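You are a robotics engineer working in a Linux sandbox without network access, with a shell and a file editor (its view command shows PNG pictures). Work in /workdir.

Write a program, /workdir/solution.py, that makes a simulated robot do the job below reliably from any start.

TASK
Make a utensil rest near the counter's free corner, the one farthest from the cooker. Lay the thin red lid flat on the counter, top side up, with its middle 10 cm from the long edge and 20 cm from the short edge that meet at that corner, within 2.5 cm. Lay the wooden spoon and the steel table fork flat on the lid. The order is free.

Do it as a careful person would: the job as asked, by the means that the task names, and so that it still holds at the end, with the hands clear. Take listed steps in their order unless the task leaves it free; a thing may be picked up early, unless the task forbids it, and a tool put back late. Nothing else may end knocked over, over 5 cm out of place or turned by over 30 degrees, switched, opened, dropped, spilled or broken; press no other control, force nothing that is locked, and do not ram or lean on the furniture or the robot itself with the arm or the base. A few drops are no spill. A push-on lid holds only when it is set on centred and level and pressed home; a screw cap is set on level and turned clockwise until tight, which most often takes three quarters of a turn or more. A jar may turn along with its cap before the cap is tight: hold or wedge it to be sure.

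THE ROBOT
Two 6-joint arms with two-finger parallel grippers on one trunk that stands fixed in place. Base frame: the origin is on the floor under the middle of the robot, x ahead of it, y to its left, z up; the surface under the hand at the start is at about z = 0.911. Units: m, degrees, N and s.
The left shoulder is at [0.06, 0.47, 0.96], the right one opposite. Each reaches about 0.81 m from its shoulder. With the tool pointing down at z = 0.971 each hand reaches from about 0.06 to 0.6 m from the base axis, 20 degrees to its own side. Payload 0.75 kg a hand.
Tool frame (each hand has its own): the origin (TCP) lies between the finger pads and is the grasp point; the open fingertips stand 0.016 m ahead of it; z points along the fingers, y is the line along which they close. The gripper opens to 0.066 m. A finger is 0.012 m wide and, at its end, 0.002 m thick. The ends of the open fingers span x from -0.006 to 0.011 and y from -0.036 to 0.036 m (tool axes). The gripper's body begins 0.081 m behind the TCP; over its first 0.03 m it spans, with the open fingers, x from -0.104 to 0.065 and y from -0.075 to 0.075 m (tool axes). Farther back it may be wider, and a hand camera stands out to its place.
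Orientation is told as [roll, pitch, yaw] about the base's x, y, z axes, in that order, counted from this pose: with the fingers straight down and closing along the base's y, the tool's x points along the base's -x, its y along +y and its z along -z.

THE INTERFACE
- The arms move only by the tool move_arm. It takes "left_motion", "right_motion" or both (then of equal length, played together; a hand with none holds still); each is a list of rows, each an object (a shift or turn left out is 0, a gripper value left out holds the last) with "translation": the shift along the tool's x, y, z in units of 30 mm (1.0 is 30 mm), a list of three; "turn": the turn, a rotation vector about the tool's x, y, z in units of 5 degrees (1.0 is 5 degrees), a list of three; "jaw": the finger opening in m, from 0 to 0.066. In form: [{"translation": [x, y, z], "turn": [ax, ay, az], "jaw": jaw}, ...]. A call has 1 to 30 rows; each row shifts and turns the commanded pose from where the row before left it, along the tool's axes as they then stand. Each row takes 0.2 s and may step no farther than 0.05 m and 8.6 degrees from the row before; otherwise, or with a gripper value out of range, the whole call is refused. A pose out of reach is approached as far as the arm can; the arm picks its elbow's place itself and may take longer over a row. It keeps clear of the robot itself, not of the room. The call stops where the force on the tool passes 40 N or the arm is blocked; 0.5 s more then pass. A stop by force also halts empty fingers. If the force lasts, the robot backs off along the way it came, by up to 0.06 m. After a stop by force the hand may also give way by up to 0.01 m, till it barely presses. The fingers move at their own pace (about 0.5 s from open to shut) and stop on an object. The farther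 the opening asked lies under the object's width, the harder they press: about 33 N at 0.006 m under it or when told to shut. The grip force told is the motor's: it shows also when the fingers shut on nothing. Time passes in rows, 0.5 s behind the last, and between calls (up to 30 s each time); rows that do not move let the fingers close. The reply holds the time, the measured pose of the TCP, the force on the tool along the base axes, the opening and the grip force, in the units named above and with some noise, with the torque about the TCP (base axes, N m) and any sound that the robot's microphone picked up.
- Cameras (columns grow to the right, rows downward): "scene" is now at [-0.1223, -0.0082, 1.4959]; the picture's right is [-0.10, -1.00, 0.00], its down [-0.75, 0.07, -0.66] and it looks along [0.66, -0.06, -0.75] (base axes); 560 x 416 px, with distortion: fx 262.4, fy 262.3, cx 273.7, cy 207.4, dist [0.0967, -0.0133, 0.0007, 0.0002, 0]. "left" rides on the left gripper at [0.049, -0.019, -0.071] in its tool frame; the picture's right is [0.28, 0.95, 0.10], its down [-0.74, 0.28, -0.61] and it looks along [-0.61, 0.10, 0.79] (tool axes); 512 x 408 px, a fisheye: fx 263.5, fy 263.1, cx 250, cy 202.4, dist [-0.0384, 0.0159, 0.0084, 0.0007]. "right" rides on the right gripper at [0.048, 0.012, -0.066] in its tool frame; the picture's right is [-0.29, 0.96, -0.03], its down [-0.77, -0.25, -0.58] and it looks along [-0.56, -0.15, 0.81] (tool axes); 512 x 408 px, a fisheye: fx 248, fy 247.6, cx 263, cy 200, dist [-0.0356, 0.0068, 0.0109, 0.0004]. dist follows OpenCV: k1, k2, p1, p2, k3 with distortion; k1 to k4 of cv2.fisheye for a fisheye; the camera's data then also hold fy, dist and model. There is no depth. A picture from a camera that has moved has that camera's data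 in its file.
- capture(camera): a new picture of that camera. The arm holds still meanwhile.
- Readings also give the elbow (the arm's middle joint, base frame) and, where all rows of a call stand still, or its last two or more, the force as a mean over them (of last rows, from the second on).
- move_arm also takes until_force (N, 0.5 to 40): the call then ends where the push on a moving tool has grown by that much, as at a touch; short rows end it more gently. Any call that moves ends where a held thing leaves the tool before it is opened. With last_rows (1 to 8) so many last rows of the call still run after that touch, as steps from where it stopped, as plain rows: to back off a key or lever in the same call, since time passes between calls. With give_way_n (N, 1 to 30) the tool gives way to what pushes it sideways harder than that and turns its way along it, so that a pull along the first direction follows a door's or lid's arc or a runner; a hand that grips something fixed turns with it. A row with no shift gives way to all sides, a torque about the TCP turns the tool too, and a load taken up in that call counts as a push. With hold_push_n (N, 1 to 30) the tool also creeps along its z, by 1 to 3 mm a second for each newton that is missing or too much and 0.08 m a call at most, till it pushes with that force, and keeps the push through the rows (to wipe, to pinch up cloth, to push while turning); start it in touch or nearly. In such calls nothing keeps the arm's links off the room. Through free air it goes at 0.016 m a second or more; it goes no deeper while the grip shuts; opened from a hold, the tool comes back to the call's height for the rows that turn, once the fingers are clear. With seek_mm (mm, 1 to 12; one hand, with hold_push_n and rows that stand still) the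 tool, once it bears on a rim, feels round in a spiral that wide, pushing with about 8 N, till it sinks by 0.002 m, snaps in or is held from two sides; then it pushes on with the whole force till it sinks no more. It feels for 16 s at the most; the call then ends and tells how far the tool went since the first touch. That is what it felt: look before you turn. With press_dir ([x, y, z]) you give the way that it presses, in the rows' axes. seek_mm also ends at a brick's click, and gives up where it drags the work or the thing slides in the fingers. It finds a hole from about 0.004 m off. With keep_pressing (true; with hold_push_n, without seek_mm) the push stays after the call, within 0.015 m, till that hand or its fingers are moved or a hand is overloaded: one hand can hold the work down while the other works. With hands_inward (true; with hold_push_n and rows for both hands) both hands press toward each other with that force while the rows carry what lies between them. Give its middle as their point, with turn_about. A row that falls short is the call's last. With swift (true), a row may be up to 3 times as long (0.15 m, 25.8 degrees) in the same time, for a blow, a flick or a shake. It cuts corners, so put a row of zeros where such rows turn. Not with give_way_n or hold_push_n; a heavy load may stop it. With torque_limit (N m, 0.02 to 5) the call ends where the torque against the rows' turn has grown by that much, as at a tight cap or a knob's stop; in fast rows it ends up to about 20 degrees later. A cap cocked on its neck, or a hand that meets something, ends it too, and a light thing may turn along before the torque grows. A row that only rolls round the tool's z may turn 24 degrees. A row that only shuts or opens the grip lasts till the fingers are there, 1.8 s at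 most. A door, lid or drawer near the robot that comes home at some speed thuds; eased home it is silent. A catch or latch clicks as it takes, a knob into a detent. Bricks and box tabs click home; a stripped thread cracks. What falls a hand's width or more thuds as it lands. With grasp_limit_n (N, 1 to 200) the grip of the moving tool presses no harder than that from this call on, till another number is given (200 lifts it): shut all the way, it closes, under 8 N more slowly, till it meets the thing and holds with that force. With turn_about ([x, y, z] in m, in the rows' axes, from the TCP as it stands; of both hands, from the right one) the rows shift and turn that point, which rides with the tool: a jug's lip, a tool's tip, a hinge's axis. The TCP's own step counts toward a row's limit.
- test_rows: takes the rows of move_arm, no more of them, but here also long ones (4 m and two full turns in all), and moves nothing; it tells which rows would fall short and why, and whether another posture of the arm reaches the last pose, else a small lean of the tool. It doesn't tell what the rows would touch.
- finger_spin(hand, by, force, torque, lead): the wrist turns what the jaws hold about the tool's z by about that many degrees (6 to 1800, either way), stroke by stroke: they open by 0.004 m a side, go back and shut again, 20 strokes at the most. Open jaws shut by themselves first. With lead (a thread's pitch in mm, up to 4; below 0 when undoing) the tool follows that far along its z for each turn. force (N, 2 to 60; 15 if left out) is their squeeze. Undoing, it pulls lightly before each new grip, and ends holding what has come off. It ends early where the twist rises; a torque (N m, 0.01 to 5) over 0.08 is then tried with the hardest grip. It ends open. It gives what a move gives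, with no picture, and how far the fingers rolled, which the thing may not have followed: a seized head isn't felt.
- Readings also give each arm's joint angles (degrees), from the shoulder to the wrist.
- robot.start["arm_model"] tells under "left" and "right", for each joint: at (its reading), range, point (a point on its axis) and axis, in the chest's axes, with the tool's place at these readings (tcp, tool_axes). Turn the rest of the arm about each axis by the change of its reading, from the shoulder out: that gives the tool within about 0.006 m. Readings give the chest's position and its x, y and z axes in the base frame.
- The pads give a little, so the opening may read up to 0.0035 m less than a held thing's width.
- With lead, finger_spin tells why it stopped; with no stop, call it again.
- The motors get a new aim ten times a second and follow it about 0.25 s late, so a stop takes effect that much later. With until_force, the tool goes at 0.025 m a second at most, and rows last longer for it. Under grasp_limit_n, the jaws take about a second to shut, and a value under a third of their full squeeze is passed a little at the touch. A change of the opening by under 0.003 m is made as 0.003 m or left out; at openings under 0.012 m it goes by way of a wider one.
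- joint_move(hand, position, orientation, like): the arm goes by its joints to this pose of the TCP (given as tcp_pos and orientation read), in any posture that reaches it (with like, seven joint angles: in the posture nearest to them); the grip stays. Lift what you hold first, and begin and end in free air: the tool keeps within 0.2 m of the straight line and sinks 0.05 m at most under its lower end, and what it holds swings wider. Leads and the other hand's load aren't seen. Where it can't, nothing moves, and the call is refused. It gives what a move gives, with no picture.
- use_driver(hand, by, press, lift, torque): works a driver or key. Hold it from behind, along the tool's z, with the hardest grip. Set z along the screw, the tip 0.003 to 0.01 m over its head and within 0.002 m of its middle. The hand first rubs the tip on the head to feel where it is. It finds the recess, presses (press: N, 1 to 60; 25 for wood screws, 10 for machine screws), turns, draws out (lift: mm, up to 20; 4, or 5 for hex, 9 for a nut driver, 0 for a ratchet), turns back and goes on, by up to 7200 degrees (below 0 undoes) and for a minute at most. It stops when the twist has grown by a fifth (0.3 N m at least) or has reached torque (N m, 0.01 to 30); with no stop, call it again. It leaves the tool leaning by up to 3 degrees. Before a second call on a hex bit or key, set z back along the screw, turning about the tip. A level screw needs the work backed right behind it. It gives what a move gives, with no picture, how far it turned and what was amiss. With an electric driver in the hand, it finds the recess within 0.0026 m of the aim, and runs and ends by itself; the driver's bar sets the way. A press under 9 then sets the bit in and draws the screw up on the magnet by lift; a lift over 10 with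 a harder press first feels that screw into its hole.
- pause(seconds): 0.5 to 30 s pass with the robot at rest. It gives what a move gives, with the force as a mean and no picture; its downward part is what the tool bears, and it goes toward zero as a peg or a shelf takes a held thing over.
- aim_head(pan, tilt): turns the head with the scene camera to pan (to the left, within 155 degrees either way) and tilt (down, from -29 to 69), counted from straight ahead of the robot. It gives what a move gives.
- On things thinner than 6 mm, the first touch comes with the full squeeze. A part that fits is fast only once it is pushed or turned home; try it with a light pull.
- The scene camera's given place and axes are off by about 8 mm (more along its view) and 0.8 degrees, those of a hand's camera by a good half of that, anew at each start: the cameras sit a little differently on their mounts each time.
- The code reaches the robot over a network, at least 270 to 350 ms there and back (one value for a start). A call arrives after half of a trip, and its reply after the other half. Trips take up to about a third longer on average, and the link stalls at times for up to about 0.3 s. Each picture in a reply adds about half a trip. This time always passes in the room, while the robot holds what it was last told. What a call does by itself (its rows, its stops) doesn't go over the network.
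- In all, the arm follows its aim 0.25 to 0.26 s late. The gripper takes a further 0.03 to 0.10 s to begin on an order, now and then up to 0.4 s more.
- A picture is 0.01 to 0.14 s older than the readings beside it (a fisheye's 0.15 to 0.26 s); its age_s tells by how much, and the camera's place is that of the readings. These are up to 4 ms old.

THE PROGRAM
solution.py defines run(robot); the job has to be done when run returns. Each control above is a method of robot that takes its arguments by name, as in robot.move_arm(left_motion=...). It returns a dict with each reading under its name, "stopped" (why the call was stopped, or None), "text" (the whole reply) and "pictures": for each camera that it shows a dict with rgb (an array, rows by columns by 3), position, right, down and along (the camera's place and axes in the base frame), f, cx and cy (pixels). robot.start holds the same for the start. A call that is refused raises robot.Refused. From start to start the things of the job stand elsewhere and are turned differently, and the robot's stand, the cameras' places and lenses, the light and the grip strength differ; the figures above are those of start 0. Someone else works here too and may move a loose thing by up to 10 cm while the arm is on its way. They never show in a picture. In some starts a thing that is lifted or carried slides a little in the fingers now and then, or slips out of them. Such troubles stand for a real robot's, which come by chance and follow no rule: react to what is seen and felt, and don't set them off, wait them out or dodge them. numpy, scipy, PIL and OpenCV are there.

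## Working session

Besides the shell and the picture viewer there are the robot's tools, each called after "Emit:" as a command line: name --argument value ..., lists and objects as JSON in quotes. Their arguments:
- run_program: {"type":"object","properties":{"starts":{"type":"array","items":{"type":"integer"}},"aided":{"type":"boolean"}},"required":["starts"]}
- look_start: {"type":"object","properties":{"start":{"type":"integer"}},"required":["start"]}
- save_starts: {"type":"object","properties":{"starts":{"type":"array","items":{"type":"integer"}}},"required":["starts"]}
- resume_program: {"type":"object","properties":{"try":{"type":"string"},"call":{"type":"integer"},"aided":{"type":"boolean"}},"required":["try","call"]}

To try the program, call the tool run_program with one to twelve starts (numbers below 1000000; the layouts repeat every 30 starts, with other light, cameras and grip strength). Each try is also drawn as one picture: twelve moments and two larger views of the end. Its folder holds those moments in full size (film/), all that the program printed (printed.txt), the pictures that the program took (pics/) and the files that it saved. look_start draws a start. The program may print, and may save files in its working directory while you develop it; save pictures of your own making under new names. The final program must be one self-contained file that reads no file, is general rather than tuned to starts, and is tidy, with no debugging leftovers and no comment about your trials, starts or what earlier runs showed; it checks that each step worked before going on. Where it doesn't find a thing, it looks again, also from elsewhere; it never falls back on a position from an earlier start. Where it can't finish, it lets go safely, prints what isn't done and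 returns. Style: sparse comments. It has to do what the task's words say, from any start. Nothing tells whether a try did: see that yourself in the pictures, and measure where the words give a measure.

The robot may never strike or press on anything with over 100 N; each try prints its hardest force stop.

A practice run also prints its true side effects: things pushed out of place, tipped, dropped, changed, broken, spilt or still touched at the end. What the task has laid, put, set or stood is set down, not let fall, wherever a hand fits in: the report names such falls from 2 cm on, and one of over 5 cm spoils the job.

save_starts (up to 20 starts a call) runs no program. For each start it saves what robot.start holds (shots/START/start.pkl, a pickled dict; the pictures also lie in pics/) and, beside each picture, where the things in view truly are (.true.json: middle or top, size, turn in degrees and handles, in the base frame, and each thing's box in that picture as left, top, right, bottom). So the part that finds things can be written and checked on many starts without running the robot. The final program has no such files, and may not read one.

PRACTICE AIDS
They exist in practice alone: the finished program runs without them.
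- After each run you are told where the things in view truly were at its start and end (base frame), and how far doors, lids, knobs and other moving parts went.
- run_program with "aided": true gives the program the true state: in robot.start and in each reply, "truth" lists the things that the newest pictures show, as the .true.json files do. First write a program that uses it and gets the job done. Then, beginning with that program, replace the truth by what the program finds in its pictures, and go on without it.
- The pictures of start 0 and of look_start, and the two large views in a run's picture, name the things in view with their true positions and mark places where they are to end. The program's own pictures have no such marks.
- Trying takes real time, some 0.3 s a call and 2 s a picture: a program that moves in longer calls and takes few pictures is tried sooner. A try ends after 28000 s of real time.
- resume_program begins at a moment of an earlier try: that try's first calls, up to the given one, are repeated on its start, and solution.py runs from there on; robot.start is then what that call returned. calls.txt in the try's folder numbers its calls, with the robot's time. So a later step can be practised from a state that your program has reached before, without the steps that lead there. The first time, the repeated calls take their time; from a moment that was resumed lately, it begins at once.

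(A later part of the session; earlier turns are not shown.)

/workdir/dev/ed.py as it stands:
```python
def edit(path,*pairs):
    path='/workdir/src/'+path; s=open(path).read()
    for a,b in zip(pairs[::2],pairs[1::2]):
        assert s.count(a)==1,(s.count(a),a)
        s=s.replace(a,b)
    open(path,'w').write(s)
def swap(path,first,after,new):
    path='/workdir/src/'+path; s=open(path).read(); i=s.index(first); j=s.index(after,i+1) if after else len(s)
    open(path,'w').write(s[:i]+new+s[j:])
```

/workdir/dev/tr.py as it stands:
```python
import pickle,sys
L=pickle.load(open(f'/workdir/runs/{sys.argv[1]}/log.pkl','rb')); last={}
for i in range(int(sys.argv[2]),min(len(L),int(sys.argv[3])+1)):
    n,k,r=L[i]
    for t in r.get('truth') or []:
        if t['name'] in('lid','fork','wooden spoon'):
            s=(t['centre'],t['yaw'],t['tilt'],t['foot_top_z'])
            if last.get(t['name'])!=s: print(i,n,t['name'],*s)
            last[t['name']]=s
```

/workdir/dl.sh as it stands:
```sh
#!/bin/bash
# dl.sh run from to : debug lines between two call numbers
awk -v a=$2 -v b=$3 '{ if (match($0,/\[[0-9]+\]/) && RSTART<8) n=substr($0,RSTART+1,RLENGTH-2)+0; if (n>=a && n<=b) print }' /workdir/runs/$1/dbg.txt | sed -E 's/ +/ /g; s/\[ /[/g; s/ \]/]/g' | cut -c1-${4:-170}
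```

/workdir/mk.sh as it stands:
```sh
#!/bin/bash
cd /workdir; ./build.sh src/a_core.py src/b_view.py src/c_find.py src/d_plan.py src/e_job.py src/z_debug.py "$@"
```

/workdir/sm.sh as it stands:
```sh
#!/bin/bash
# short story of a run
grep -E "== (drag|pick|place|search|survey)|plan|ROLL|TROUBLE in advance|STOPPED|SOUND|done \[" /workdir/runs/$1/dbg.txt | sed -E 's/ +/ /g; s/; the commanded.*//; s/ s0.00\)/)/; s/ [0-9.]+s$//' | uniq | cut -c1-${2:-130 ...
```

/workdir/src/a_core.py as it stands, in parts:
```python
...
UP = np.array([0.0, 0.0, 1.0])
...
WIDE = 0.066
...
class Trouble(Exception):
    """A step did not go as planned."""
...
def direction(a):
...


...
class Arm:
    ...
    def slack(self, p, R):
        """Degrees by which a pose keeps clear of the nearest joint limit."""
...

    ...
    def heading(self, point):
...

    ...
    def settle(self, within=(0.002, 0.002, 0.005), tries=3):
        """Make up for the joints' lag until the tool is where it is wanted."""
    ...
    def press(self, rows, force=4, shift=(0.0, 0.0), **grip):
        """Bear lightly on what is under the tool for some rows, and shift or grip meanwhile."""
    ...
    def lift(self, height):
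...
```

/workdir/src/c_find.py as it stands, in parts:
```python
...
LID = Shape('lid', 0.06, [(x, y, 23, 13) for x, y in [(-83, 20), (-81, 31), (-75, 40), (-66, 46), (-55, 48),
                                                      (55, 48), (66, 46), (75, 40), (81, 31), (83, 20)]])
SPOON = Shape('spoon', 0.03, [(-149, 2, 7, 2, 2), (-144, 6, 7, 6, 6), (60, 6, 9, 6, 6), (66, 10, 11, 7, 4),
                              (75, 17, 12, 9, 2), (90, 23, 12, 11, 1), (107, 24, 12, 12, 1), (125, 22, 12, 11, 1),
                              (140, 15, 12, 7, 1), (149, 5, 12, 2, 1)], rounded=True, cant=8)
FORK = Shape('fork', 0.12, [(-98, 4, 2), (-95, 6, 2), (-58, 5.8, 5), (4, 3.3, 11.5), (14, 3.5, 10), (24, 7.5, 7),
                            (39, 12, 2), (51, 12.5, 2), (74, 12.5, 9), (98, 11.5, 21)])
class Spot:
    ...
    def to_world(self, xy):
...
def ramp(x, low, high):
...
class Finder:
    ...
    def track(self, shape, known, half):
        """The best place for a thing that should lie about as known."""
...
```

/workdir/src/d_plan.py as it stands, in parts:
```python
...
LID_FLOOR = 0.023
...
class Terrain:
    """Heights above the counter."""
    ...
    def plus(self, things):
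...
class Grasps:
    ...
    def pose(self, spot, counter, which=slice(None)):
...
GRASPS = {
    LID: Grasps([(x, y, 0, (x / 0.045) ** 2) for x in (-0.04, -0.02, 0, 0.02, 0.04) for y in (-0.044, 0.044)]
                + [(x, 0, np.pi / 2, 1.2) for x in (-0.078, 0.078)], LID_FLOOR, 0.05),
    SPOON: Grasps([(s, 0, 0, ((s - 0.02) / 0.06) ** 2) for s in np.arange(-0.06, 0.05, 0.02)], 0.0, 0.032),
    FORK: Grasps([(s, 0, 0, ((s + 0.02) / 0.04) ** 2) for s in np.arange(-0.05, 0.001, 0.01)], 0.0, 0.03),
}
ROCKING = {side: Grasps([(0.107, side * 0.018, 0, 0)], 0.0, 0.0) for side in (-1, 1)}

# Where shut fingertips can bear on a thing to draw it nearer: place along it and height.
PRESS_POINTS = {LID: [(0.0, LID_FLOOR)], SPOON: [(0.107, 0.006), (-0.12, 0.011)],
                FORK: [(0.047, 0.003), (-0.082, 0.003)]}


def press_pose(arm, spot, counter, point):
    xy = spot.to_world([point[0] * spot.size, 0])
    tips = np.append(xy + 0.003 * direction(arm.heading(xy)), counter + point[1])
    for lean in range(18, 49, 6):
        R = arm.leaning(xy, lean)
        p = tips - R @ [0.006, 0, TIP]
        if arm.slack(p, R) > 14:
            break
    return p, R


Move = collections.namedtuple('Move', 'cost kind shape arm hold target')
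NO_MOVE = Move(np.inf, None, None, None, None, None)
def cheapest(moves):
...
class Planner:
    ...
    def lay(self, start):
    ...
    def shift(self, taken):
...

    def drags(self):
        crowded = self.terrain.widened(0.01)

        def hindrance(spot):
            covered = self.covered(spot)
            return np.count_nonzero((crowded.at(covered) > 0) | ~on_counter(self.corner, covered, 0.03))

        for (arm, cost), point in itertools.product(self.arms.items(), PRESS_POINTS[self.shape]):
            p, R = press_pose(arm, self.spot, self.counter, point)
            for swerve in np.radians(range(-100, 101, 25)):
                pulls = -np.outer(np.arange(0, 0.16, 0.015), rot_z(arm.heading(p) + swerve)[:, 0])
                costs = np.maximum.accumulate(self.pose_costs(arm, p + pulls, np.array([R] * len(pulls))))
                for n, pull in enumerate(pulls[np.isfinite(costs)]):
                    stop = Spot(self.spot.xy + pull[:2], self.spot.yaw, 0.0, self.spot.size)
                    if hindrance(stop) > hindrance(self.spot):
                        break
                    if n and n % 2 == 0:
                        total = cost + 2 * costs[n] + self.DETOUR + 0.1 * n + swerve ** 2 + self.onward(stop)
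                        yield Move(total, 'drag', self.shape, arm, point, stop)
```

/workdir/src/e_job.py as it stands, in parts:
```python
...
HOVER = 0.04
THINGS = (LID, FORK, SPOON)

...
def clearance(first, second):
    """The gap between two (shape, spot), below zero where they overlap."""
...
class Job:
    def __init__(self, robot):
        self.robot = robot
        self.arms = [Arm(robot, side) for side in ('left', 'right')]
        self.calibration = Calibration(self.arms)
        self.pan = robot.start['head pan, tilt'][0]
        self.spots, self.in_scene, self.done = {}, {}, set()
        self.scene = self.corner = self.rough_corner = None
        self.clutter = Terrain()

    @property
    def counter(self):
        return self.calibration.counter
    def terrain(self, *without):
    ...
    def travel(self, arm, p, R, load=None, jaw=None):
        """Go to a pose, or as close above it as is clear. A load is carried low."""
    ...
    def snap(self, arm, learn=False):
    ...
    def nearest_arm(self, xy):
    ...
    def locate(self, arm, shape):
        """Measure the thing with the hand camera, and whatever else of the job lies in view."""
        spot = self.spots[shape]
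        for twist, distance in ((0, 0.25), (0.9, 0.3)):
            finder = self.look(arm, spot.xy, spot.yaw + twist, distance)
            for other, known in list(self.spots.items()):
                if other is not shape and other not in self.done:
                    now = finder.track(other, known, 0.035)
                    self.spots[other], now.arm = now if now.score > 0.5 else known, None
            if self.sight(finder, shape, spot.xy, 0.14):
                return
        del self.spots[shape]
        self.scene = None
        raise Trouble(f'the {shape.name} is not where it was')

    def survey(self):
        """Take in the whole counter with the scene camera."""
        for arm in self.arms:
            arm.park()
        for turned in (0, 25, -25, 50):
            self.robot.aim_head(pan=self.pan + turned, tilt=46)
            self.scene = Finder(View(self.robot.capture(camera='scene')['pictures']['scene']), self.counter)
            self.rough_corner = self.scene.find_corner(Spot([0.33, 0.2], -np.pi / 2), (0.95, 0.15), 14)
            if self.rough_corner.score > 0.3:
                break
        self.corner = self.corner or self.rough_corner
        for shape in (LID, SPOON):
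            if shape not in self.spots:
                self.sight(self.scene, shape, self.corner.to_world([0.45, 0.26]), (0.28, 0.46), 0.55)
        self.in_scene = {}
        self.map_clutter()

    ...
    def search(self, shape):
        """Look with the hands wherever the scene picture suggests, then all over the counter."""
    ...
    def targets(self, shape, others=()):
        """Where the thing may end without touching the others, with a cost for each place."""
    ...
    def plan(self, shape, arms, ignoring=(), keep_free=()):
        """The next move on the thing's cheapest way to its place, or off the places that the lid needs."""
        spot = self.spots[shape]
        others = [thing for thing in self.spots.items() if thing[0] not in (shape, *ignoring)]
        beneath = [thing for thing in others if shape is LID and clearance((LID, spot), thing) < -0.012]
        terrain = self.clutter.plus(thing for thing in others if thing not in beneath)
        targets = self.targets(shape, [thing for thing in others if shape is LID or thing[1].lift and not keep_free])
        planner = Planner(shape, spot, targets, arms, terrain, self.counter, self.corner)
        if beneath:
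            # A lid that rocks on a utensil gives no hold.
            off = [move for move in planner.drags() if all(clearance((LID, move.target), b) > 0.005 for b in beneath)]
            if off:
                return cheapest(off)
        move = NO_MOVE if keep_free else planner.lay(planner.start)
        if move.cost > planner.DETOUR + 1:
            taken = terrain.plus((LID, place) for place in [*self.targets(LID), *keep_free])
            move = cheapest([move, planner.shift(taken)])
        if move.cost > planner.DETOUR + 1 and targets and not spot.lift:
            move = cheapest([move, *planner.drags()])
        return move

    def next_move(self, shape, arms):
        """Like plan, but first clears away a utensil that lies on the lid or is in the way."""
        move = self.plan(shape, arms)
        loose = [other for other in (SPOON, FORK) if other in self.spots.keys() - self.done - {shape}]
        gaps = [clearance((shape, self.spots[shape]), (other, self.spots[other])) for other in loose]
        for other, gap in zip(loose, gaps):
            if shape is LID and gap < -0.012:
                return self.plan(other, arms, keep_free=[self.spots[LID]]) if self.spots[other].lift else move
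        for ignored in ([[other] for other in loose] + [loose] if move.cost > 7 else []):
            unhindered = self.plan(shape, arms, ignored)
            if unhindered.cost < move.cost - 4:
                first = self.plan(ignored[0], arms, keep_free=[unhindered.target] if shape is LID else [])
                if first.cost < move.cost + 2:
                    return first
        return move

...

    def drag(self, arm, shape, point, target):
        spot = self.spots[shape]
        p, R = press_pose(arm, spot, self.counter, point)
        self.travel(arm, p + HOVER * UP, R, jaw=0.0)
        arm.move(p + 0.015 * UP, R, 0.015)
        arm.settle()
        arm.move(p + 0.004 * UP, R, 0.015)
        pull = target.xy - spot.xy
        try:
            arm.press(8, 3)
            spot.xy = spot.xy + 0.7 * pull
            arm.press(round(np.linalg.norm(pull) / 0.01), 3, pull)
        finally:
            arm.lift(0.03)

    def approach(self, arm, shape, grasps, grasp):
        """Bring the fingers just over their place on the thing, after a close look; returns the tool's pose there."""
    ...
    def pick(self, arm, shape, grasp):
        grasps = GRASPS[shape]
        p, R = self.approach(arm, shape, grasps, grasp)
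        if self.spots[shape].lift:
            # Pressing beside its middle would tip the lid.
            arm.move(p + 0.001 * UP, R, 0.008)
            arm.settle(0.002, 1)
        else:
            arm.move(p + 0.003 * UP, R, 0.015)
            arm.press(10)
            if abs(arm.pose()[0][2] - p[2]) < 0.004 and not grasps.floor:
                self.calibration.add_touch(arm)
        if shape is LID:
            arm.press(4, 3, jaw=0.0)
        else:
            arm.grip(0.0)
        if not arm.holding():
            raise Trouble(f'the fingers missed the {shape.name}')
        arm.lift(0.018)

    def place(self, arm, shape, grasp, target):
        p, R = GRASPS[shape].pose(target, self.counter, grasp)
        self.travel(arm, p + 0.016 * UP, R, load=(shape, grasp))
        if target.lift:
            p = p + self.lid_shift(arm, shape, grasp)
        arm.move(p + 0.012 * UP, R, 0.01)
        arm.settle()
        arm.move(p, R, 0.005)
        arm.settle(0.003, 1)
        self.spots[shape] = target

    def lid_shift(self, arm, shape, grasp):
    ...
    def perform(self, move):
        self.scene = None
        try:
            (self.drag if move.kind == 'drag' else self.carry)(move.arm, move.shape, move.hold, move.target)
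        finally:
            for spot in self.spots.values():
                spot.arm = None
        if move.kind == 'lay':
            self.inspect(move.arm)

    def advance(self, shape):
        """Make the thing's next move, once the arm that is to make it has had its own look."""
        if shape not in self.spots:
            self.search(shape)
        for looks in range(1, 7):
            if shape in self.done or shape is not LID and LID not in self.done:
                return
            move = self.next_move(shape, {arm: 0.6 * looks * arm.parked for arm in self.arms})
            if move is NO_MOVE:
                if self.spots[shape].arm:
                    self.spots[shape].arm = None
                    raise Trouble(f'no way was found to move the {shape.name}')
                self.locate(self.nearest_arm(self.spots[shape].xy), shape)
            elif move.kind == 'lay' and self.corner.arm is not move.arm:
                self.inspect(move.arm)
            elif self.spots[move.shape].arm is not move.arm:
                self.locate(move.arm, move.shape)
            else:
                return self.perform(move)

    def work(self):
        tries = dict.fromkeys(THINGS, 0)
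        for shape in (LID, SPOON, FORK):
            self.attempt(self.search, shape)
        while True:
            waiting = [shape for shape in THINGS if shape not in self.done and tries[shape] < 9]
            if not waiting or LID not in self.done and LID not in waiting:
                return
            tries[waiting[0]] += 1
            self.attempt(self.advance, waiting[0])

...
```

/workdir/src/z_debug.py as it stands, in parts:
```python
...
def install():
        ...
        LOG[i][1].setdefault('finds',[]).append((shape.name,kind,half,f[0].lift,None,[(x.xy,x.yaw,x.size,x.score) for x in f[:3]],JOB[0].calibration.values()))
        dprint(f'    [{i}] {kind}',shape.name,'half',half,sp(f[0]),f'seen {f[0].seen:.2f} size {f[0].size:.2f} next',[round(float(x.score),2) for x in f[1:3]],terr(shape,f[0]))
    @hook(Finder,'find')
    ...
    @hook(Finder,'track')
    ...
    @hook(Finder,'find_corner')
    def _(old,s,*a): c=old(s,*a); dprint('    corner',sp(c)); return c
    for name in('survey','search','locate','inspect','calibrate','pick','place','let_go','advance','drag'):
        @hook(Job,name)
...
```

```bash
cd /workdir && ./sm.sh 028_start128 | head -24; ./sm.sh 028_start135;  grep "find spoon" runs/028_start141/dbg.txt | head -3;  grep "find spoon" runs/024_start141/dbg.txt | head -5
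```

```text
[0] == search lid
[0] == survey
[8] == search fork
 plan lid [] 1 lay lid:r 1.4 [-3 24°] -> (0.392,0.063,89° l0.0)
 done [] lid at [0.6195 0.0796]
 plan lid [] 1 lay lid:r 0.9 [-23 24°] -> (0.415,0.068,90° l0.0)
 plan lid [] 1 lay lid:r 1.0 [-23 24°] -> (0.415,0.068,90° l0.0)
[35] == pick right lid 
[42] == place right lid 
 done ['lid'] lid at [0.205 0.1068]
 plan fork [] 1 lay fork:l 3.0 [-45 42°] -> (0.405,0.085,-95° l0.025)
 done ['lid'] lid at [0.2036 0.1097]
 plan fork [] 1 lay fork:l 2.4 [-45 42°] -> (0.404,0.086,-96° l0.025)
 plan fork [] 1 lay fork:l 2.3 [-55 36°] -> (0.404,0.086,-96° l0.025)
[58] == pick left fork 
[65] == place left fork 
 done ['fork', 'lid'] lid at [0.2025 0.1091] fork [18. 21.] -178°
 plan spoon [] 1 drag spoon:r 5.6 [-120] -> (0.526,-0.201,-52° l0.0)
 plan spoon [] 1 drag spoon:r 6.2 [-120] -> (0.532,-0.193,-51° l0.0)
[79] == drag right spoon 
 plan spoon [] 1 drag spoon:r 4.6 [107] -> (0.503,-0.190,-51° l0.0)
 plan spoon [] 1 drag spoon:r 6.2 [-120] -> (0.532,-0.193,-51° l0.0)
[88] == drag right spoon 
 plan spoon [] 1 drag spoon:r 4.6 [107] -> (0.503,-0.190,-51° l0.0)
[0] == search lid
[0] == survey
[8] == search fork
 plan lid [] 1 shift lid:r 9.1 [0 0°] -> (0.360,-0.200,89° l0.0)
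 plan lid [] 2 shift lid:r 5.2 [0 0°] -> (0.362,-0.080,89° l0.0)
 plan lid [] 2 shift lid:r 5.6 [23 24°] -> (0.433,0.039,-151° l0.0)
 plan lid [] 2 shift lid:r 3.5 [-1 6°] -> (0.363,-0.000,89° l0.0)
 plan spoon ['keep_free'] 1 drag spoon:l 6.2 [-120] -> (0.493,0.006,-8° l0.0)
 plan lid [] 1 shift lid:r 5.8 [0 0°] -> (0.362,-0.080,89° l0.0)
 plan lid [] 1 shift lid:r 8.5 [0 0°] -> (0.360,-0.200,89° l0.0)
 plan lid [] 2 shift lid:r 4.6 [0 0°] -> (0.362,-0.080,89° l0.0)
 plan lid [] 2 shift lid:r 4.4 [2 12°] -> (0.398,-0.001,179° l0.0)
 plan fork ['keep_free'] 1 drag fork:r 4.2 [47] -> (0.482,0.066,-168° l0.0)
 plan lid [] 1 shift lid:r 8.5 [0 0°] -> (0.360,-0.200,89° l0.0)
 plan lid [] 2 shift lid:r 4.8 [0 0°] -> (0.362,-0.080,89° l0.0)
 plan lid [] 2 shift lid:r 4.3 [2 12°] -> (0.398,-0.001,179° l0.0)
 plan fork ['keep_free'] 1 drag fork:r 4.2 [47] -> (0.466,0.043,-172° l0.0)
[32] == drag right fork 
 plan lid [] 1 shift lid:r 8.8 [0 0°] -> (0.360,-0.200,89° l0.0)
 plan lid [] 2 shift lid:r 5.2 [0 0°] -> (0.361,-0.120,89° l0.0)
 plan lid [] 2 shift lid:r 4.3 [2 12°] -> (0.398,-0.001,179° l0.0)
 plan fork ['keep_free'] 1 drag fork:l 3.7 [47] -> (0.434,0.093,-172° l0.0)
 plan lid [] 1 shift lid:r 9.7 [0 0°] -> (0.360,-0.200,89° l0.0)
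 plan lid [] 2 shift lid:r 6.4 [0 0°] -> (0.361,-0.120,89° l0.0)
 plan lid [] 2 shift lid:r 5.5 [2 12°] -> (0.398,-0.001,179° l0.0)
 plan fork ['keep_free'] 1 drag fork:l 3.2 [47] -> (0.433,0.091,-171° l0.0)
[43] == drag left fork 
 plan lid [] 1 shift lid:r 9.1 [0 0°] -> (0.360,-0.200,89° l0.0)
 plan lid [] 2 shift lid:r 5.4 [0 0°] -> (0.397,-0.041,179° l0.0)
 plan lid [] 2 shift lid:r 4.9 [2 12°] -> (0.398,-0.001,179° l0.0)
 plan fork ['keep_free'] 1 shift fork:l 3.1 [-8 12°] -> (0.541,0.277,-121° l0.0)
 plan lid [] 1 shift lid:r 9.1 [24 30°] -> (0.503,-0.002,179° l0.0)
 plan lid [] 2 shift lid:r 6.0 [0 0°] -> (0.362,-0.080,89° l0.0)
 plan lid [] 2 shift lid:r 6.2 [3 24°] -> (0.398,0.039,179° l0.0)
 plan lid [] 2 shift lid:r 4.1 [-1 6°] -> (0.363,-0.000,89° l0.0)
 plan spoon ['keep_free'] 1 drag spoon:l 6.9 [-120] -> (0.542,-0.012,-9° l0.0)
 plan lid [] 1 shift lid:r 9.7 [24 30°] -> (0.503,-0.002,179° l0.0)
 plan lid [] 2 shift lid:r 6.6 [-1 6°] -> (0.432,-0.041,119° l0.0)
 plan lid [] 2 shift lid:r 6.1 [2 12°] -> (0.398,-0.001,179° l0.0)
 plan lid [] 2 shift lid:r 4.7 [-1 6°] -> (0.363,-0.000,89° l0.0)
 plan spoon ['keep_free'] 1 drag spoon:l 7.0 [-120] -> (0.544,-0.013,-9° l0.0)
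[56] == drag left spoon 
 plan lid [] 1 shift lid:r 7.7 [0 0°] -> (0.431,-0.121,149° l0.0)
 plan lid [] 2 shift lid:r 5.4 [-1 6°] -> (0.432,-0.041,119° l0.0)
 plan lid [] 2 shift lid:r 6.6 [0 0°] -> (0.361,-0.160,89° l0.0)
 plan lid [] 2 shift lid:r 3.5 [-1 6°] -> (0.363,-0.000,89° l0.0)
 plan spoon ['keep_free'] 1 drag spoon:l 5.3 [-120] -> (0.513,0.009,-9° l0.0)
 plan lid [] 1 shift lid:r 9.0 [24 30°] -> (0.503,-0.002,179° l0.0)
 plan lid [] 2 shift lid:r 6.0 [-1 6°] -> (0.432,-0.041,119° l0.0)
 plan lid [] 2 shift lid:r 5.8 [2 12°] -> (0.398,-0.001,179° l0.0)
 plan lid [] 2 shift lid:r 4.1 [-1 6°] -> (0.363,-0.000,89° l0.0)
 plan spoon ['keep_free'] 1 drag spoon:l 7.1 [-120] -> (0.509,-0.025,-3° l0.0)
[64] == drag left spoon 
 plan lid [] 1 shift lid:r 8.0 [0 0°] -> (0.361,-0.160,89° l0.0)
 plan lid [] 2 shift lid:r 5.4 [-1 6°] -> (0.432,-0.041,119° l0.0)
 plan lid [] 2 shift lid:r 5.6 [3 24°] -> (0.398,0.039,179° l0.0)
 plan lid [] 2 shift lid:r 3.5 [-1 6°] -> (0.363,-0.000,89° l0.0)
 plan spoon ['keep_free'] 1 drag spoon:l 4.4 [-120] -> (0.474,0.028,-3° l0.0)
 plan lid [] 1 shift lid:r 8.3 [0 0°] -> (0.361,-0.160,89° l0.0)
 plan lid [] 2 shift lid:r 6.0 [-1 6°] -> (0.432,-0.041,119° l0.0)
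 plan lid [] 2 shift lid:r 7.0 [0 0°] -> (0.361,-0.160,89° l0.0)
 plan lid [] 2 shift lid:r 4.1 [-1 6°] -> (0.363,-0.000,89° l0.0)
 plan spoon ['keep_free'] 1 drag spoon:l 4.5 [-120] -> (0.476,0.019,-6° l0.0)
[72] == drag left spoon 
 plan lid [] 1 shift lid:r 6.4 [0 0°] -> (0.361,-0.120,89° l0.0)
 plan lid [] 1 shift lid:r 5.8 [0 0°] -> (0.361,-0.120,89° l0.0)
[83] == pick right lid 
[90] == place right lid 
    [10] find spoon half (0.28, 0.46) (0.680,0.044,102° l0.0 s0.44) seen 1.00 size 1.02 next [0.42, 0.33] err [ 6. -2.] 2° tilt 0 z [0.916, 0.932]
    [10] find spoon half (0.28, 0.46) (0.687,0.004,105° l0.0 s0.46) seen 1.00 size 0.88 next [0.44, 0.37] err [-35.  -2.] 5° tilt 0 z [0.916, 0.932]
    [10] find spoon half (0.28, 0.46) (0.687,0.004,105° l0.0 s0.46) seen 1.00 size 0.88 next [0.44, 0.37] err [-35.  -2.] 5° tilt 0 z [0.916, 0.932]
    [30] find spoon half 0.16 (0.677,0.044,101° l0.0 s0.89) seen 1.00 size 1.00 next [0.43, 0.33] err [6. 1.] 1° tilt 0 z [0.916, 0.932]
    [80] find spoon half 0.14 (0.674,0.039,100° l0.0 s0.89) seen 1.00 size 1.01 next [0.44, 0.19] err [2. 5.] 0° tilt 0 z [0.916, 0.932]
    [88] find spoon half 0.14 (0.678,0.045,129° l0.0 s0.40) seen 0.47 size 1.00 next [0.28, 0.21] err [3. 5.] -0° tilt 0 z [0.916, 0.932]
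```

```bash
cd /workdir && python3 dev/tr.py 028_start128 79 130 | grep spoon; ./dl.sh 028_start128 79 88 200 | grep -v plan; python3 dev/tr.py 028_start135 20 90; cat dev/t9.py; python3 dev/t9.py 75 68
```

```text
79 capture wooden spoon [0.613, -0.124, 0.912] -52.0 0 [0.904, 0.92]
84 move_arm wooden spoon [0.614, -0.123, 0.912] -52.0 9 [0.901, 0.924]
85 move_arm wooden spoon [0.613, -0.124, 0.912] -53.0 0 [0.904, 0.92]
93 move_arm wooden spoon [0.614, -0.123, 0.912] -53.0 12 [0.9, 0.925]
94 move_arm wooden spoon [0.614, -0.123, 0.912] -53.0 0 [0.904, 0.92]
101 move_arm wooden spoon [0.614, -0.123, 0.912] -54.0 0 [0.904, 0.92]
102 move_arm wooden spoon [0.615, -0.122, 0.912] -54.0 0 [0.904, 0.92]
110 move_arm wooden spoon [0.617, -0.121, 0.912] -55.0 0 [0.904, 0.92]
117 move_arm wooden spoon [0.618, -0.12, 0.912] -55.0 11 [0.9, 0.925]
118 move_arm wooden spoon [0.619, -0.119, 0.912] -56.0 13 [0.899, 0.926]
127 move_arm wooden spoon [0.62, -0.119, 0.913] -56.0 21 [0.896, 0.929]
128 move_arm wooden spoon [0.62, -0.119, 0.912] -56.0 13 [0.899, 0.926]
 [79] find spoon half 0.14 (0.620,-0.112,-51° l0.0 s0.89) seen 1.00 size 0.99 next [0.2, 0.2] err [-5. 13.] 1° tilt 0 z [0.904, 0.92]
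[79] == drag right spoon 
[80] trace t=232 right [0.5417 -0.0216 0.9739] err [-1. 0.4 0.6] [-0.2 0.1 -0.1] F [-18.4, -16.7, -2.3] gap 0.0 slack 18
[81] trace t=234 right [0.541 -0.0203 0.9505] err [-1.7 1.7 2.3] [-0.1 -0.1 0.6] F [4.7, 3.3, 6.1] gap 0.0 slack 21
[82] settle t=236 right [0.5426 -0.0215 0.946] err [-0.1 0.4 -2.3] [-0.3 0.1 0.1] F [-5.1, -2.6, 3.3] gap 0.0 slack 21
[83] trace t=237 right [0.543 -0.0217 0.9369] err [0.3 0.3 -0.3] [-0.1 0.1 0.] F [3.7, 4.2, 7.7] gap 0.0 slack 22
[84] press t=240 right [0.5437 -0.0209 0.9351] err [0.9 1.1 -2.2] [0.5 -0.4 0.1] F [4.1, 3.8, 8.9] gap 0.0 slack 22
[85] press t=243 right [0.4627 -0.1014 0.9235] err [-80.9 -80.5 -11.6] [-0.3 0.6 0.5] F [16.7, 14.7, 2.6] gap 0.0 slack 6
[86] anchor t=244 right [0.4615 -0.1018 0.9503] err [-1.2 -0.4 -3.2] [-0.1 0.5 0.1] F [0.0, -0.2, -9.8] gap 0.0 slack 11
[86] == advance spoon
[86] == locate right spoon
[87] trace t=250 right [0.5007 -0.1858 1.0702] err [-0.9 0.1 -0.2] [-0.2 0.1 0.] F [-19.8, -10.9, -11.2] gap 0.066 slack 12
 [88] find spoon half 0.14 (0.620,-0.112,-51° l0.0 s0.88) seen 1.00 size 0.99 next [0.2, 0.2] err [-5. 13.] 2° tilt 0 z [0.904, 0.92]
[88] == drag right spoon 
20 move_arm lid [0.413, -0.25, 0.926] -46.0 0 [0.917, 0.934]
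20 move_arm wooden spoon [0.558, -0.092, 0.915] -8.0 0 [0.907, 0.923]
20 move_arm fork [0.486, 0.066, 0.918] -170.0 0 [0.907, 0.929]
36 move_arm fork [0.486, 0.067, 0.918] -170.0 0 [0.907, 0.929]
37 move_arm fork [0.47, 0.055, 0.918] -170.0 0 [0.907, 0.929]
38 joint_move fork [0.468, 0.053, 0.918] -170.0 0 [0.907, 0.929]
50 move_arm fork [0.469, 0.052, 0.918] -170.0 0 [0.907, 0.929]
51 move_arm fork [0.438, 0.091, 0.918] -171.0 0 [0.907, 0.929]
52 joint_move fork [0.437, 0.093, 0.918] -171.0 0 [0.907, 0.929]
60 move_arm wooden spoon [0.558, -0.092, 0.915] -8.0 4 [0.906, 0.925]
61 move_arm wooden spoon [0.559, -0.091, 0.915] -2.0 13 [0.902, 0.928]
68 move_arm wooden spoon [0.559, -0.09, 0.915] -2.0 16 [0.901, 0.93]
69 move_arm wooden spoon [0.509, -0.023, 0.916] -4.0 21 [0.899, 0.932]
70 joint_move wooden spoon [0.507, -0.023, 0.915] -4.0 12 [0.902, 0.928]
71 move_arm wooden spoon [0.507, -0.023, 0.915] -4.0 13 [0.902, 0.928]
76 move_arm wooden spoon [0.507, -0.025, 0.915] -4.0 4 [0.905, 0.925]
77 move_arm wooden spoon [0.476, 0.021, 0.916] -5.0 23 [0.898, 0.933]
78 joint_move wooden spoon [0.474, 0.022, 0.915] -6.0 13 [0.902, 0.928]
89 move_arm lid [0.414, -0.249, 0.926] -46.0 1 [0.917, 0.935]
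90 joint_move lid [0.414, -0.249, 0.942] -45.0 1 [0.934, 0.951]
exec(open('/workdir/dev/off.py').read())
# offline: plan the whole job from the truth and the scene picture
import sys as _s; DBG=_s.stdout; ims=[]; lab=[]
for n,arms,cal,V,T in dataset([int(a) for a in sys.argv[1:]]):
    class R_: start=arms[0].robot.start
    job=Job(R_); job.arms=arms; job.calibration=cal
    v=[v for v in V if v.cam=='scene'][-1]; job.scene=Finder(v,cal.counter)
    job.rough_corner=job.scene.find_corner(Spot([0.33,0.2],-np.pi/2),(0.95,0.15),14)
    k,y,z=true_corner(T); job.corner=Spot(k,y)
    for s in THINGS: t=T[NAMES[s.name]]; job.spots[s]=Spot(t['centre'],np.radians(t['yaw']))
    job.map_clutter(); out=[]; t0=time.time()
    G=Grid(k+[-0.1,-1.0],k+[0.6,0.08],0.0025); im=bgr(v.flatten(v.rgb,G,cal.counter)); H=job.clutter.at(G.points(0))
    col=cv2.applyColorMap(np.clip(H*2000,0,255).astype(np.uint8),cv2.COLORMAP_JET); im[H>0]=(0.6*im+0.4*col)[H>0]
    def line(P,c): cv2.polylines(im,[np.round(G.index(P)[:,::-1]).astype(np.int32)],False,c)
    for shape in THINGS:
        for _ in range(5):
            m=job.next_move(shape,dict.fromkeys(arms,0))
            if m is NO_MOVE: out.append('!!'+shape.name); break
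            o=mv(m); a=m.arm; sp0=job.spots[m.shape]
            line(sp0.to_world(m.shape.outline),(0,0,0)); line(m.target.to_world(m.shape.outline),(0,160,0))
            if m.kind=='drag': o+=f' {np.linalg.norm(m.target.xy-sp0.xy)*100:.0f}cm'; line(np.array([sp0.xy,m.target.xy]),(255,0,255))
            else:
                g=GRASPS[m.shape]; p,R=g.pose(sp0,cal.counter,m.hold); a.want(p+0.018*UP,R); a.anchored=True; P=[]
                a.trace=lambda poses,*x,**k: P.extend(poses)
                p,R=g.pose(m.target,cal.counter,m.hold); job.travel(a,p+0.016*UP,R,load=(m.shape,m.hold))
                S=[g.spot(*q,cal.counter,m.hold) for q in P]; line(np.array([s.xy for s in S]),(0,0,255))
                hi=[s.lift for s in S]; o+=f' h{max(hi)*100:.0f}'+(f'!{sum(h>0.05 for h in hi)}/{len(hi)}' if max(hi)>0.05 else '')
            out.append(o); job.spots[m.shape]=m.target
            if m.kind=='lay': job.done.add(m.shape)
            if shape in job.done: break
    print(n,n%30,' | '.join(out),f'{time.time()-t0:.0f}s',flush=True); ims.append(im[::-1,::-1].copy()); lab.append(n)
montage(ims,3,'/workdir/v/a.png',lab)
68 8 lay lid:r 0.9 [23 24°] h2 | lay fork:l 2.4 [-45 42°] h5 | drag spoon:r 5.5 [-120] 12cm | lay spoon:r 2.2 [-4 30°] h5!9/22 0s
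75 15 drag spoon:l 6.4 [-120] 9cm | shift lid:r 6.2 [0 0°] h2 | lay lid:l 3.5 [-25 36°] h4 | lay fork:l 1.3 [-6 30°] h5!2/13 | lay spoon:l 4.0 [-25 42°] h7!12/17 2s
```

```bash
cd /workdir && cat > /tmp/e5.py <<'EOF'
exec(open('/workdir/dev/ed.py').read())
edit('d_plan.py',
'''# Where shut fingertips can bear on a thing to draw it nearer: place along it and height.
PRESS_POINTS = {LID: [(0.0, LID_FLOOR)], SPOON: [(0.107, 0.006), (-0.12, 0.011)],
                FORK: [(0.047, 0.003), (-0.082, 0.003)]}
''','''# Where the fingertips can bear on a thing to draw it nearer.
PressPoint = collections.namedtuple('PressPoint', 'along height cost')
PRESS_POINTS = {LID: [PressPoint(0.0, LID_FLOOR, 0)],
                SPOON: [PressPoint(0.107, 0.006, 0), PressPoint(-0.12, 0.011, 1)],
                FORK: [PressPoint(0.047, 0.003, 0), PressPoint(-0.082, 0.003, 0.5)]}
''',
'''    xy = spot.to_world([point[0] * spot.size, 0])
    tips = np.append(xy + 0.003 * direction(arm.heading(xy)), counter + point[1])
''','''    xy = spot.to_world([point.along * spot.size, 0])
    tips = np.append(xy + 0.004 * direction(arm.heading(xy)), counter + point.height)
''',
"    def drags(self):\n",'''    def drags(self, used):
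        """All ways to drag the thing; those used before cost more."""
''',
'''            for swerve in np.radians(range(-100, 101, 25)):
''','''            cost += self.DETOUR + point.cost + used[arm, point]
            for swerve in np.radians(range(-100, 101, 25)):
''',
"total = cost + 2 * costs[n] + self.DETOUR + 0.1 * n","total = cost + 2 * costs[n] + 0.1 * n")
swap('e_job.py','''        if beneath:
''','    def next_move(','''        shunned = beneath + [(LID, place) for place in keep_free]
        drags = (move for move in planner.drags(self.used)
                 if all(clearance((shape, move.target), thing) > 0.01 for thing in shunned))
        if beneath:
            # A lid that rocks on a utensil gives no hold.
            move = cheapest(drags)
            if move is not NO_MOVE:
                return move
        move = NO_MOVE if keep_free else planner.lay(planner.start)
        if move.cost > planner.DETOUR + 1:
            taken = terrain.plus((LID, place) for place in [*self.targets(LID), *keep_free])
            move = cheapest([move, planner.shift(taken)])
        if move.cost > planner.DETOUR + 1 and targets and not spot.lift:
            move = cheapest([move, *drags])
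        return move

''')
swap('e_job.py','    def drag(','        if self.spots[shape].lift:\n            # Press','''    def approach(self, arm, shape, pose_at, jaw):
        """Bring the fingers just over their place on the thing, after a close look; returns the tool's pose there."""
        p, R = pose_at(self.spots[shape])
        self.travel(arm, p + HOVER * UP, R, jaw=WIDE)
        spot = self.snap(arm).track(shape, self.spots[shape], 0.02)
        if spot.score < 0.3:
            self.doubts[shape] += 1
            raise Trouble(f'the {shape.name} has moved')
        self.spots[shape], self.doubts[shape] = spot, 0
        p, R = pose_at(spot)
        arm.move(p + 0.02 * UP, R, 0.015, jaw=jaw)
        arm.settle()
        return p, R

    def drag(self, arm, shape, point, target):
        self.used[arm, point] += 1
        pull = target.xy - self.spots[shape].xy
        p, R = self.approach(arm, shape, lambda spot: press_pose(arm, spot, self.counter, point), 0.004)
        arm.move(p + 0.004 * UP, R, 0.015)
        try:
            arm.press(8, 3)
            self.spots[shape].xy += 0.7 * pull
            arm.press(round(np.linalg.norm(pull) / 0.01), 3, pull)
        finally:
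            arm.lift(0.03)

    def rock(self, arm, shape, height, spot):
        """Tip the spoon level with a fingertip on the raised side of its bowl."""
        touches = ROCKING[np.sign(spot.askew)]
        best = (touches.costs + 9 * ramp(arm.slack(*touches.pose(spot, self.counter)), 20, 2)).argmin()
        p, R = self.approach(arm, shape, lambda spot: touches.pose(spot, self.counter, best), 0.0)
        for z, step in ((height, 0.004), (0.018, 0.002), (HOVER, 0.02)):
            arm.move(p + z * UP, R, step)

    def pick(self, arm, shape, grasp):
        grasps = GRASPS[shape]
        jaw = 0.028 if self.spots[shape].lift else grasps.jaw
        p, R = self.approach(arm, shape, lambda spot: grasps.pose(spot, self.counter, grasp), jaw)
''')
edit('e_job.py',
'''        self.clutter = Terrain()
''','''        self.clutter = Terrain()
        self.used, self.doubts = collections.Counter(), collections.Counter()
        self.rocking_heights = []
''',
'''            (self.drag if move.kind == 'drag' else self.carry)(move.arm, move.shape, move.hold, move.target)
''','''            action = {'drag': self.drag, 'rock': self.rock}.get(move.kind, self.carry)
            action(move.arm, move.shape, move.hold, move.target)
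''',
"        if move.kind == 'lay':\n            self.inspect","        if move.kind in ('lay', 'rock'):\n            self.inspect",
'''        self.spots[shape] = target
''','''        self.spots[shape], self.rocking_heights = target, [0.005, 0.002, 0.008]
''',
'''        if shape not in self.spots:
            self.search(shape)
        for looks in range(1, 7):
''','''        if self.doubts[shape] > 2:
            self.forget(shape)
        if shape not in self.spots:
            self.search(shape)
        spot = self.spots[shape]
        if spot.askew and spot.arm and self.rocking_heights:
            return self.perform(Move(0, 'rock', shape, spot.arm, self.rocking_heights.pop(0), spot))
        for looks in range(1, 7):
''',
'''        del self.spots[shape]
        self.scene = None
        raise Trouble(f'the {shape.name} is not where it was')
''','''        self.forget(shape)
        raise Trouble(f'the {shape.name} is not where it was')

    def forget(self, shape):
        self.spots.pop(shape, None)
        self.scene, self.doubts[shape] = None, 0
''',
"tries[shape] < 9","tries[shape] < 12")
edit('z_debug.py',"'advance','drag')","'advance','drag','rock')")
EOF
python3 /tmp/e5.py; sed -i 's/(drag|pick/(drag|rock|pick/' sm.sh; ./mk.sh;  python3 dev/t9.py | cut -c1-220
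```

```text
1531 solution.py
61 1 shift lid:r 6.0 [0 0°] h2 | lay lid:l 3.4 [-25 36°] h3 | drag fork:l 3.4 [47] 12cm | lay fork:l 0.1 [-19 6°] h4 | lay spoon:l 2.0 [43 24°] h5!4/18 1s
62 2 lay lid:r 0.2 [2 12°] h3 | lay fork:r 0.6 [2 18°] h4 | drag spoon:r 4.5 [107] 12cm | lay spoon:r 1.1 [-2 12°] h5!7/25 0s
63 3 lay lid:r 1.1 [0 0°] h8!17/22 | drag fork:r 3.2 [47] 6cm | lay fork:r 0.3 [-31 6°] h7!4/16 | lay spoon:r 0.9 [20 0°] h5!12/24 0s
64 4 lay lid:r 2.2 [25 42°] h2 | drag fork:l 3.7 [47] 12cm | lay fork:l 0.2 [-19 6°] h4 | shift spoon:r 7.8 [45 42°] h3 | lay spoon:l 2.0 [44 30°] h6!10/18 1s
66 6 lay lid:l 3.3 [-78 42°] h2 | lay fork:l 3.5 [-55 42°] h4 | lay spoon:l 2.4 [45 42°] h5!2/10 0s
67 7 shift lid:r 5.7 [0 0°] h2 | lay lid:l 3.1 [-24 30°] h3 | drag fork:l 3.1 [47] 6cm | lay fork:l 0.0 [-21 6°] h4 | lay spoon:l 2.0 [44 30°] h5!7/17 1s
68 8 lay lid:r 0.9 [23 24°] h2 | lay fork:l 2.4 [-45 42°] h5 | drag spoon:r 6.3 [107] 12cm | lay spoon:r 2.3 [-4 30°] h5!12/22 0s
69 9 shift lid:r 3.2 [1 6°] h2 | lay lid:l 0.4 [-2 18°] h2 | drag fork:l 6.9 [-82] 15cm | lay fork:l 1.7 [-35 36°] h5!3/17 | drag spoon:r 5.4 [107] 15cm | lay spoon:l 1.6 [-24 30°] h5 1s
70 10 lay lid:r 0.2 [2 12°] h3 | lay fork:r 2.4 [-5 42°] h4 | lay spoon:r 2.2 [44 30°] h6!3/15 0s
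71 11 lay lid:r 1.7 [2 18°] h3 | lay fork:l 1.4 [4 30°] h4 | lay spoon:r 2.2 [45 36°] h7!8/21 0s
72 12 lay lid:l 1.9 [-23 24°] h3 | lay fork:l 0.4 [-18 18°] h4 | lay spoon:l 3.4 [-25 42°] h5!6/16 0s
73 13 lay lid:l 0.6 [-22 18°] h2 | lay fork:l 0.1 [-9 6°] h4 | lay spoon:l 0.7 [-2 18°] h5 0s
74 14 lay lid:l 0.7 [0 0°] h3 | lay fork:l 0.6 [-22 18°] h5 | lay spoon:l 1.1 [41 6°] h5 0s
75 15 drag fork:l 3.4 [47] 9cm | shift fork:l 2.8 [-20 0°] h2 | shift lid:r 5.3 [-23 24°] h3 | lay lid:l 0.2 [-1 6°] h4 | lay fork:l 0.0 [-20 0°] h4 | shift spoon:r 5.6 [-24 30°] h3 | lay spoon:l 0.7 [42 18°] h7!9/16 3s
76 16 lay lid:r 3.3 [25 42°] h3 | lay fork:l 0.7 [-42 18°] h5 | lay spoon:r 3.5 [-25 42°] h5 0s
77 17 lay lid:l 0.2 [-2 12°] h3 | drag fork:l 4.3 [-82] 12cm | lay fork:l 0.2 [-22 12°] h4 | lay spoon:l 1.3 [43 24°] h8!8/22 0s
79 19 lay lid:r 0.1 [0 0°] h3 | lay fork:r 0.4 [-32 12°] h5 | lay spoon:r 0.6 [20 0°] h5!5/19 0s
80 20 lay lid:l 3.5 [-25 36°] h3 | drag fork:l 4.0 [-82] 12cm | lay fork:l 0.2 [-21 6°] h5 | lay spoon:l 2.4 [45 36°] h5!1/16 0s
81 21 lay lid:r 0.2 [2 12°] h2 | lay fork:l 1.3 [-44 30°] h5 | drag spoon:l 15.9 [107] 15cm | drag spoon:r 4.9 [-120] 12cm | lay spoon:r 0.5 [-2 12°] h5 0s
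84 24 lay lid:l 0.9 [0 0°] h3 | lay fork:l 1.1 [-43 24°] h5!2/17 | lay spoon:l 0.3 [20 0°] h7!11/16 0s
85 25 lay lid:l 0.0 [0 0°] h2 | lay fork:l 2.5 [-45 42°] h5 | drag spoon:l 3.8 [107] 6cm | lay spoon:l 0.9 [19 6°] h8!17/24 0s
87 27 lay lid:l 1.3 [-2 12°] h3 | drag fork:l 4.1 [47] 15cm | lay fork:l 0.0 [-20 0°] h4 | lay spoon:l 0.8 [-2 12°] h6!3/16 0s
88 28 drag spoon:l 4.9 [-120] 15cm | shift spoon:l 3.1 [-2 12°] h2 | drag fork:l 6.7 [47] 15cm | shift lid:r 4.3 [22 18°] h3 | lay lid:l 1.0 [-2 12°] h4 | lay fork:l 1.7 [4 30°] h5!1/14 | lay spoon:l 0.6 [20 0°] h7!15/21
```

```bash
cd /workdir && cat > /tmp/e6.py <<'EOF'
exec(open('/workdir/dev/ed.py').read())
edit('e_job.py',
"        self.rocking_heights = []\n","        self.rocking_heights = list(ROCKING_HEIGHTS)\n",
"THINGS = (LID","ROCKING_HEIGHTS = (0.005, 0.002, 0.008)\nTHINGS = (LID",
"target, [0.005, 0.002, 0.008]","target, list(ROCKING_HEIGHTS)",
'''        spot = self.spots[shape]
        if spot.askew and spot.arm and self.rocking_heights:
            return self.perform(Move(0, 'rock', shape, spot.arm, self.rocking_heights.pop(0), spot))
''','',
'''                return
            move = self.next_move(''','''                return
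            spot = self.spots[shape]
            if spot.askew and spot.arm and self.rocking_heights:
                return self.perform(Move(0, 'rock', shape, spot.arm, self.rocking_heights.pop(0), spot))
            move = self.next_move(''',
'''                if self.spots[shape].arm:
                    self.spots[shape].arm = None
''','''                if spot.arm:
                    spot.arm = None
''',"self.locate(self.nearest_arm(self.spots[shape].xy), shape)","self.locate(self.nearest_arm(spot.xy), shape)")
EOF
python3 /tmp/e6.py; ./mk.sh
```

```text
1532 solution.py
```

Emit:
run_program --starts '[128,135,141,148,124,129,137,140]' --aided true

```text
start 128: the program ran to its end; ended at 456 s after 168 calls; force stops 0; side effects: none; picture: runs/029_start128/film.png
truly, at the start (base frame, m): lid middle [0.396, -0.36, 0.923], turned -89.0 degrees; wooden spoon middle [0.613, -0.124, 0.912], turned -52.0 degrees; fork middle [0.669, 0.089, 0.916], turned -30.0 degrees
truly, at the end (base frame, m): lid middle [0.406, 0.059, 0.923], turned -87.0 degrees; laminate counter top [0.693, -0.546, 0.905], turned -91.0 degrees; wooden spoon middle [0.424, 0.095, 0.938], turned -87.0 degrees; fork middle [0.389, 0.078, 0.94], turned -91.0 degrees
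truly, parts that move: pepper mill head turns from 0 (shut) to 360 (open) degrees: 0 at the start, 0 to 0 on the way, 0 at the end
the fork has moved
The spoon and the fork lie on the lid near the corner.
calls 169 t 456

start 135: the program ran to its end; ended at 481 s after 180 calls; force stops 0; side effects: none; picture: runs/029_start135/film.png
truly, at the start (base frame, m): lid middle [0.413, -0.25, 0.926], turned -46.0 degrees; laminate counter top [0.701, -0.381, 0.907], turned -90.0 degrees; wooden spoon middle [0.558, -0.092, 0.915], turned -8.0 degrees; fork middle [0.486, 0.066, 0.918], turned -170.0 degrees
truly, at the end (base frame, m): lid middle [0.419, 0.226, 0.926], turned -83.0 degrees; laminate counter top [0.701, -0.381, 0.907], turned -90.0 degrees; wooden spoon middle [0.441, 0.194, 0.941], turned 95.0 degrees; fork middle [0.395, 0.258, 0.942], turned -84.0 degrees
truly, parts that move: pepper mill head turns from 0 (shut) to 360 (open) degrees: 0 at the start, 0 to 0 on the way, 0 at the end
the left arm stopped: stopped in row 6 (left hand): the held thing lef
The spoon and the fork lie on the lid near the corner.
calls 181 t 481

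start 141: the program ran to its end; ended at 310 s after 115 calls; force stops 0; side effects: none; picture: runs/029_start141/film.png
truly, at the start (base frame, m): lid middle [0.4, -0.263, 0.934], turned -37.0 degrees; laminate counter top [0.629, -0.58, 0.916], turned -91.0 degrees; wooden spoon middle [0.679, 0.038, 0.924], turned 100.0 degrees; fork middle [0.496, -0.037, 0.927], turned -64.0 degrees
truly, at the end (base frame, m): lid middle [0.354, 0.027, 0.934], turned -89.0 degrees; wooden spoon middle [0.376, -0.01, 0.95], turned 91.0 degrees; fork middle [0.334, 0.052, 0.951], turned -89.0 degrees
truly, parts that move: pepper mill head turns from 0 (shut) to 360 (open) degrees: 0 at the start, 0 to 0 on the way, 0 at the end; citrus press lever turns from 143 (shut) to 0 (open) degrees: -0 at the start, -0 to -0 on the way, -0 at the end
The spoon and the fork lie on the lid near the corner.
calls 116 t 310

start 148: the program ran to its end; ended at 454 s after 165 calls; force stops 0; side effects: none; picture: runs/029_start148/film.png
truly, at the start (base frame, m): lid middle [0.46, -0.203, 0.924], turned -95.0 degrees; laminate counter top [0.755, -0.356, 0.905], turned -89.0 degrees; wooden spoon middle [0.692, 0.117, 0.913], turned -41.0 degrees; fork middle [0.568, 0.012, 0.916], turned -160.0 degrees; pepper mill head middle [0.61, -0.51, 1.048], turned to 0.0 degrees (shut 0.0, open 360.0); pepper mill middle [0.61, -0.51, 0.965], turned -42.0 degrees; salt shaker middle [0.721, -0.566, 0.949], turned -48.0 degrees
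truly, at the end (base frame, m): lid middle [0.45, 0.235, 0.924], turned -69.0 degrees; laminate counter top [0.755, -0.356, 0.905], turned -89.0 degrees; wooden spoon middle [0.457, 0.272, 0.939], turned -69.0 degrees; fork middle [0.44, 0.213, 0.94], turned 109.0 degrees
truly, parts that move: pepper mill head turns from 0 (shut) to 360 (open) degrees: 0 at the start, 0 to 0 on the way, 0 at the end
The spoon and the fork lie on the lid near the corner.
calls 166 t 454

start 124: the program ran to its end; ended at 324 s after 131 calls; force stops 0; side effects: none; picture: runs/029_start124/film.png
truly, at the start (base frame, m): lid middle [0.349, -0.165, 0.928], turned -87.0 degrees; laminate counter top [0.706, -0.449, 0.909], turned -87.0 degrees; wooden spoon middle [0.605, 0.006, 0.917], turned -120.0 degrees; fork middle [0.661, 0.244, 0.92], turned -133.0 degrees; pepper mill head middle [0.556, -0.439, 1.052], turned to 0.0 degrees (shut 0.0, open 360.0)
truly, at the end (base frame, m): lid middle [0.392, 0.143, 0.928], turned -82.0 degrees; laminate counter top [0.706, -0.449, 0.909], turned -87.0 degrees; wooden spoon middle [0.419, 0.109, 0.943], turned 98.0 degrees; fork middle [0.37, 0.163, 0.944], turned -83.0 degrees
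truly, parts that move: pepper mill head turns from 0 (shut) to 360 (open) degrees: 0 at the start, 0 to 0 on the way, 0 at the end
The spoon and the fork lie on the lid near the corner.
calls 132 t 324

start 129: the program ran to its end; ended at 291 s after 119 calls; force stops 0; side effects: none; picture: runs/029_start129/film.png
truly, at the start (base frame, m): lid middle [0.434, -0.25, 0.93], turned -69.0 degrees; laminate counter top [0.718, -0.359, 0.911], turned -90.0 degrees; wooden spoon middle [0.564, -0.016, 0.919], turned -92.0 degrees; fork middle [0.726, 0.194, 0.923], turned 28.0 degrees
truly, at the end (base frame, m): lid middle [0.433, 0.244, 0.93], turned -90.0 degrees; laminate counter top [0.718, -0.359, 0.911], turned -90.0 degrees; wooden spoon middle [0.417, 0.275, 0.945], turned -93.0 degrees; fork middle [0.815, 0.204, 0.923], turned 29.0 degrees
truly, parts that move: pepper mill head turns from 0 (shut) to 360 (open) degrees: 0 at the start, 0 to 0 on the way, 0 at the end
the fork has moved
no way was found to move the fork
no way was found to move the fork
no way was found to move the fork
no way was found to move the fork
no way was found to move the fork
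no way was found to move the fork
no way was found to move the fork
no way was found to move the fork
no way was found to move the fork
no way was found to move the fork
no way was found to move the fork
Not in place: fork
calls 120 t 291

start 137: the program ran to its end; ended at 236 s after 93 calls; force stops 0; side effects: none; picture: runs/029_start137/film.png
truly, at the start (base frame, m): lid middle [0.363, -0.014, 0.925], turned -94.0 degrees; laminate counter top [0.66, -0.321, 0.907], turned -93.0 degrees; wooden spoon middle [0.605, 0.103, 0.915], turned 149.0 degrees; fork middle [0.711, 0.352, 0.918], turned 55.0 degrees; pepper mill head middle [0.486, -0.332, 1.05], turned to 0.0 degrees (shut 0.0, open 360.0); potato masher middle [0.564, -0.179, 0.937], turned 84.0 degrees; pepper mill middle [0.486, -0.332, 0.966], turned -119.0 degrees
truly, at the end (base frame, m): lid middle [0.394, 0.289, 0.925], turned -95.0 degrees; laminate counter top [0.66, -0.321, 0.907], turned -93.0 degrees; wooden spoon middle [0.413, 0.324, 0.94], turned -95.0 degrees; fork middle [0.369, 0.269, 0.942], turned 82.0 degrees
truly, parts that move: pepper mill head turns from 0 (shut) to 360 (open) degrees: 0 at the start, 0 to 0 on the way, 0 at the end
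The spoon and the fork lie on the lid near the corner.
calls 94 t 236

start 140: the program ran to its end; ended at 218 s after 85 calls; force stops 0; side effects: none; picture: runs/029_start140/film.png
truly, at the start (base frame, m): lid middle [0.357, -0.144, 0.934], turned -90.0 degrees; laminate counter top [0.648, -0.307, 0.915], turned -90.0 degrees; wooden spoon middle [0.469, -0.019, 0.923], turned 180.0 degrees; fork middle [0.63, 0.125, 0.926], turned 27.0 degrees
truly, at the end (base frame, m): lid middle [0.355, 0.293, 0.934], turned -90.0 degrees; laminate counter top [0.648, -0.307, 0.915], turned -90.0 degrees; wooden spoon middle [0.376, 0.332, 0.949], turned -90.0 degrees; fork middle [0.336, 0.272, 0.95], turned 90.0 degrees
truly, parts that move: pepper mill head turns from 0 (shut) to 360 (open) degrees: 0 at the start, 0 to 0 on the way, 0 at the end
The spoon and the fork lie on the lid near the corner.
calls 86 t 218
```

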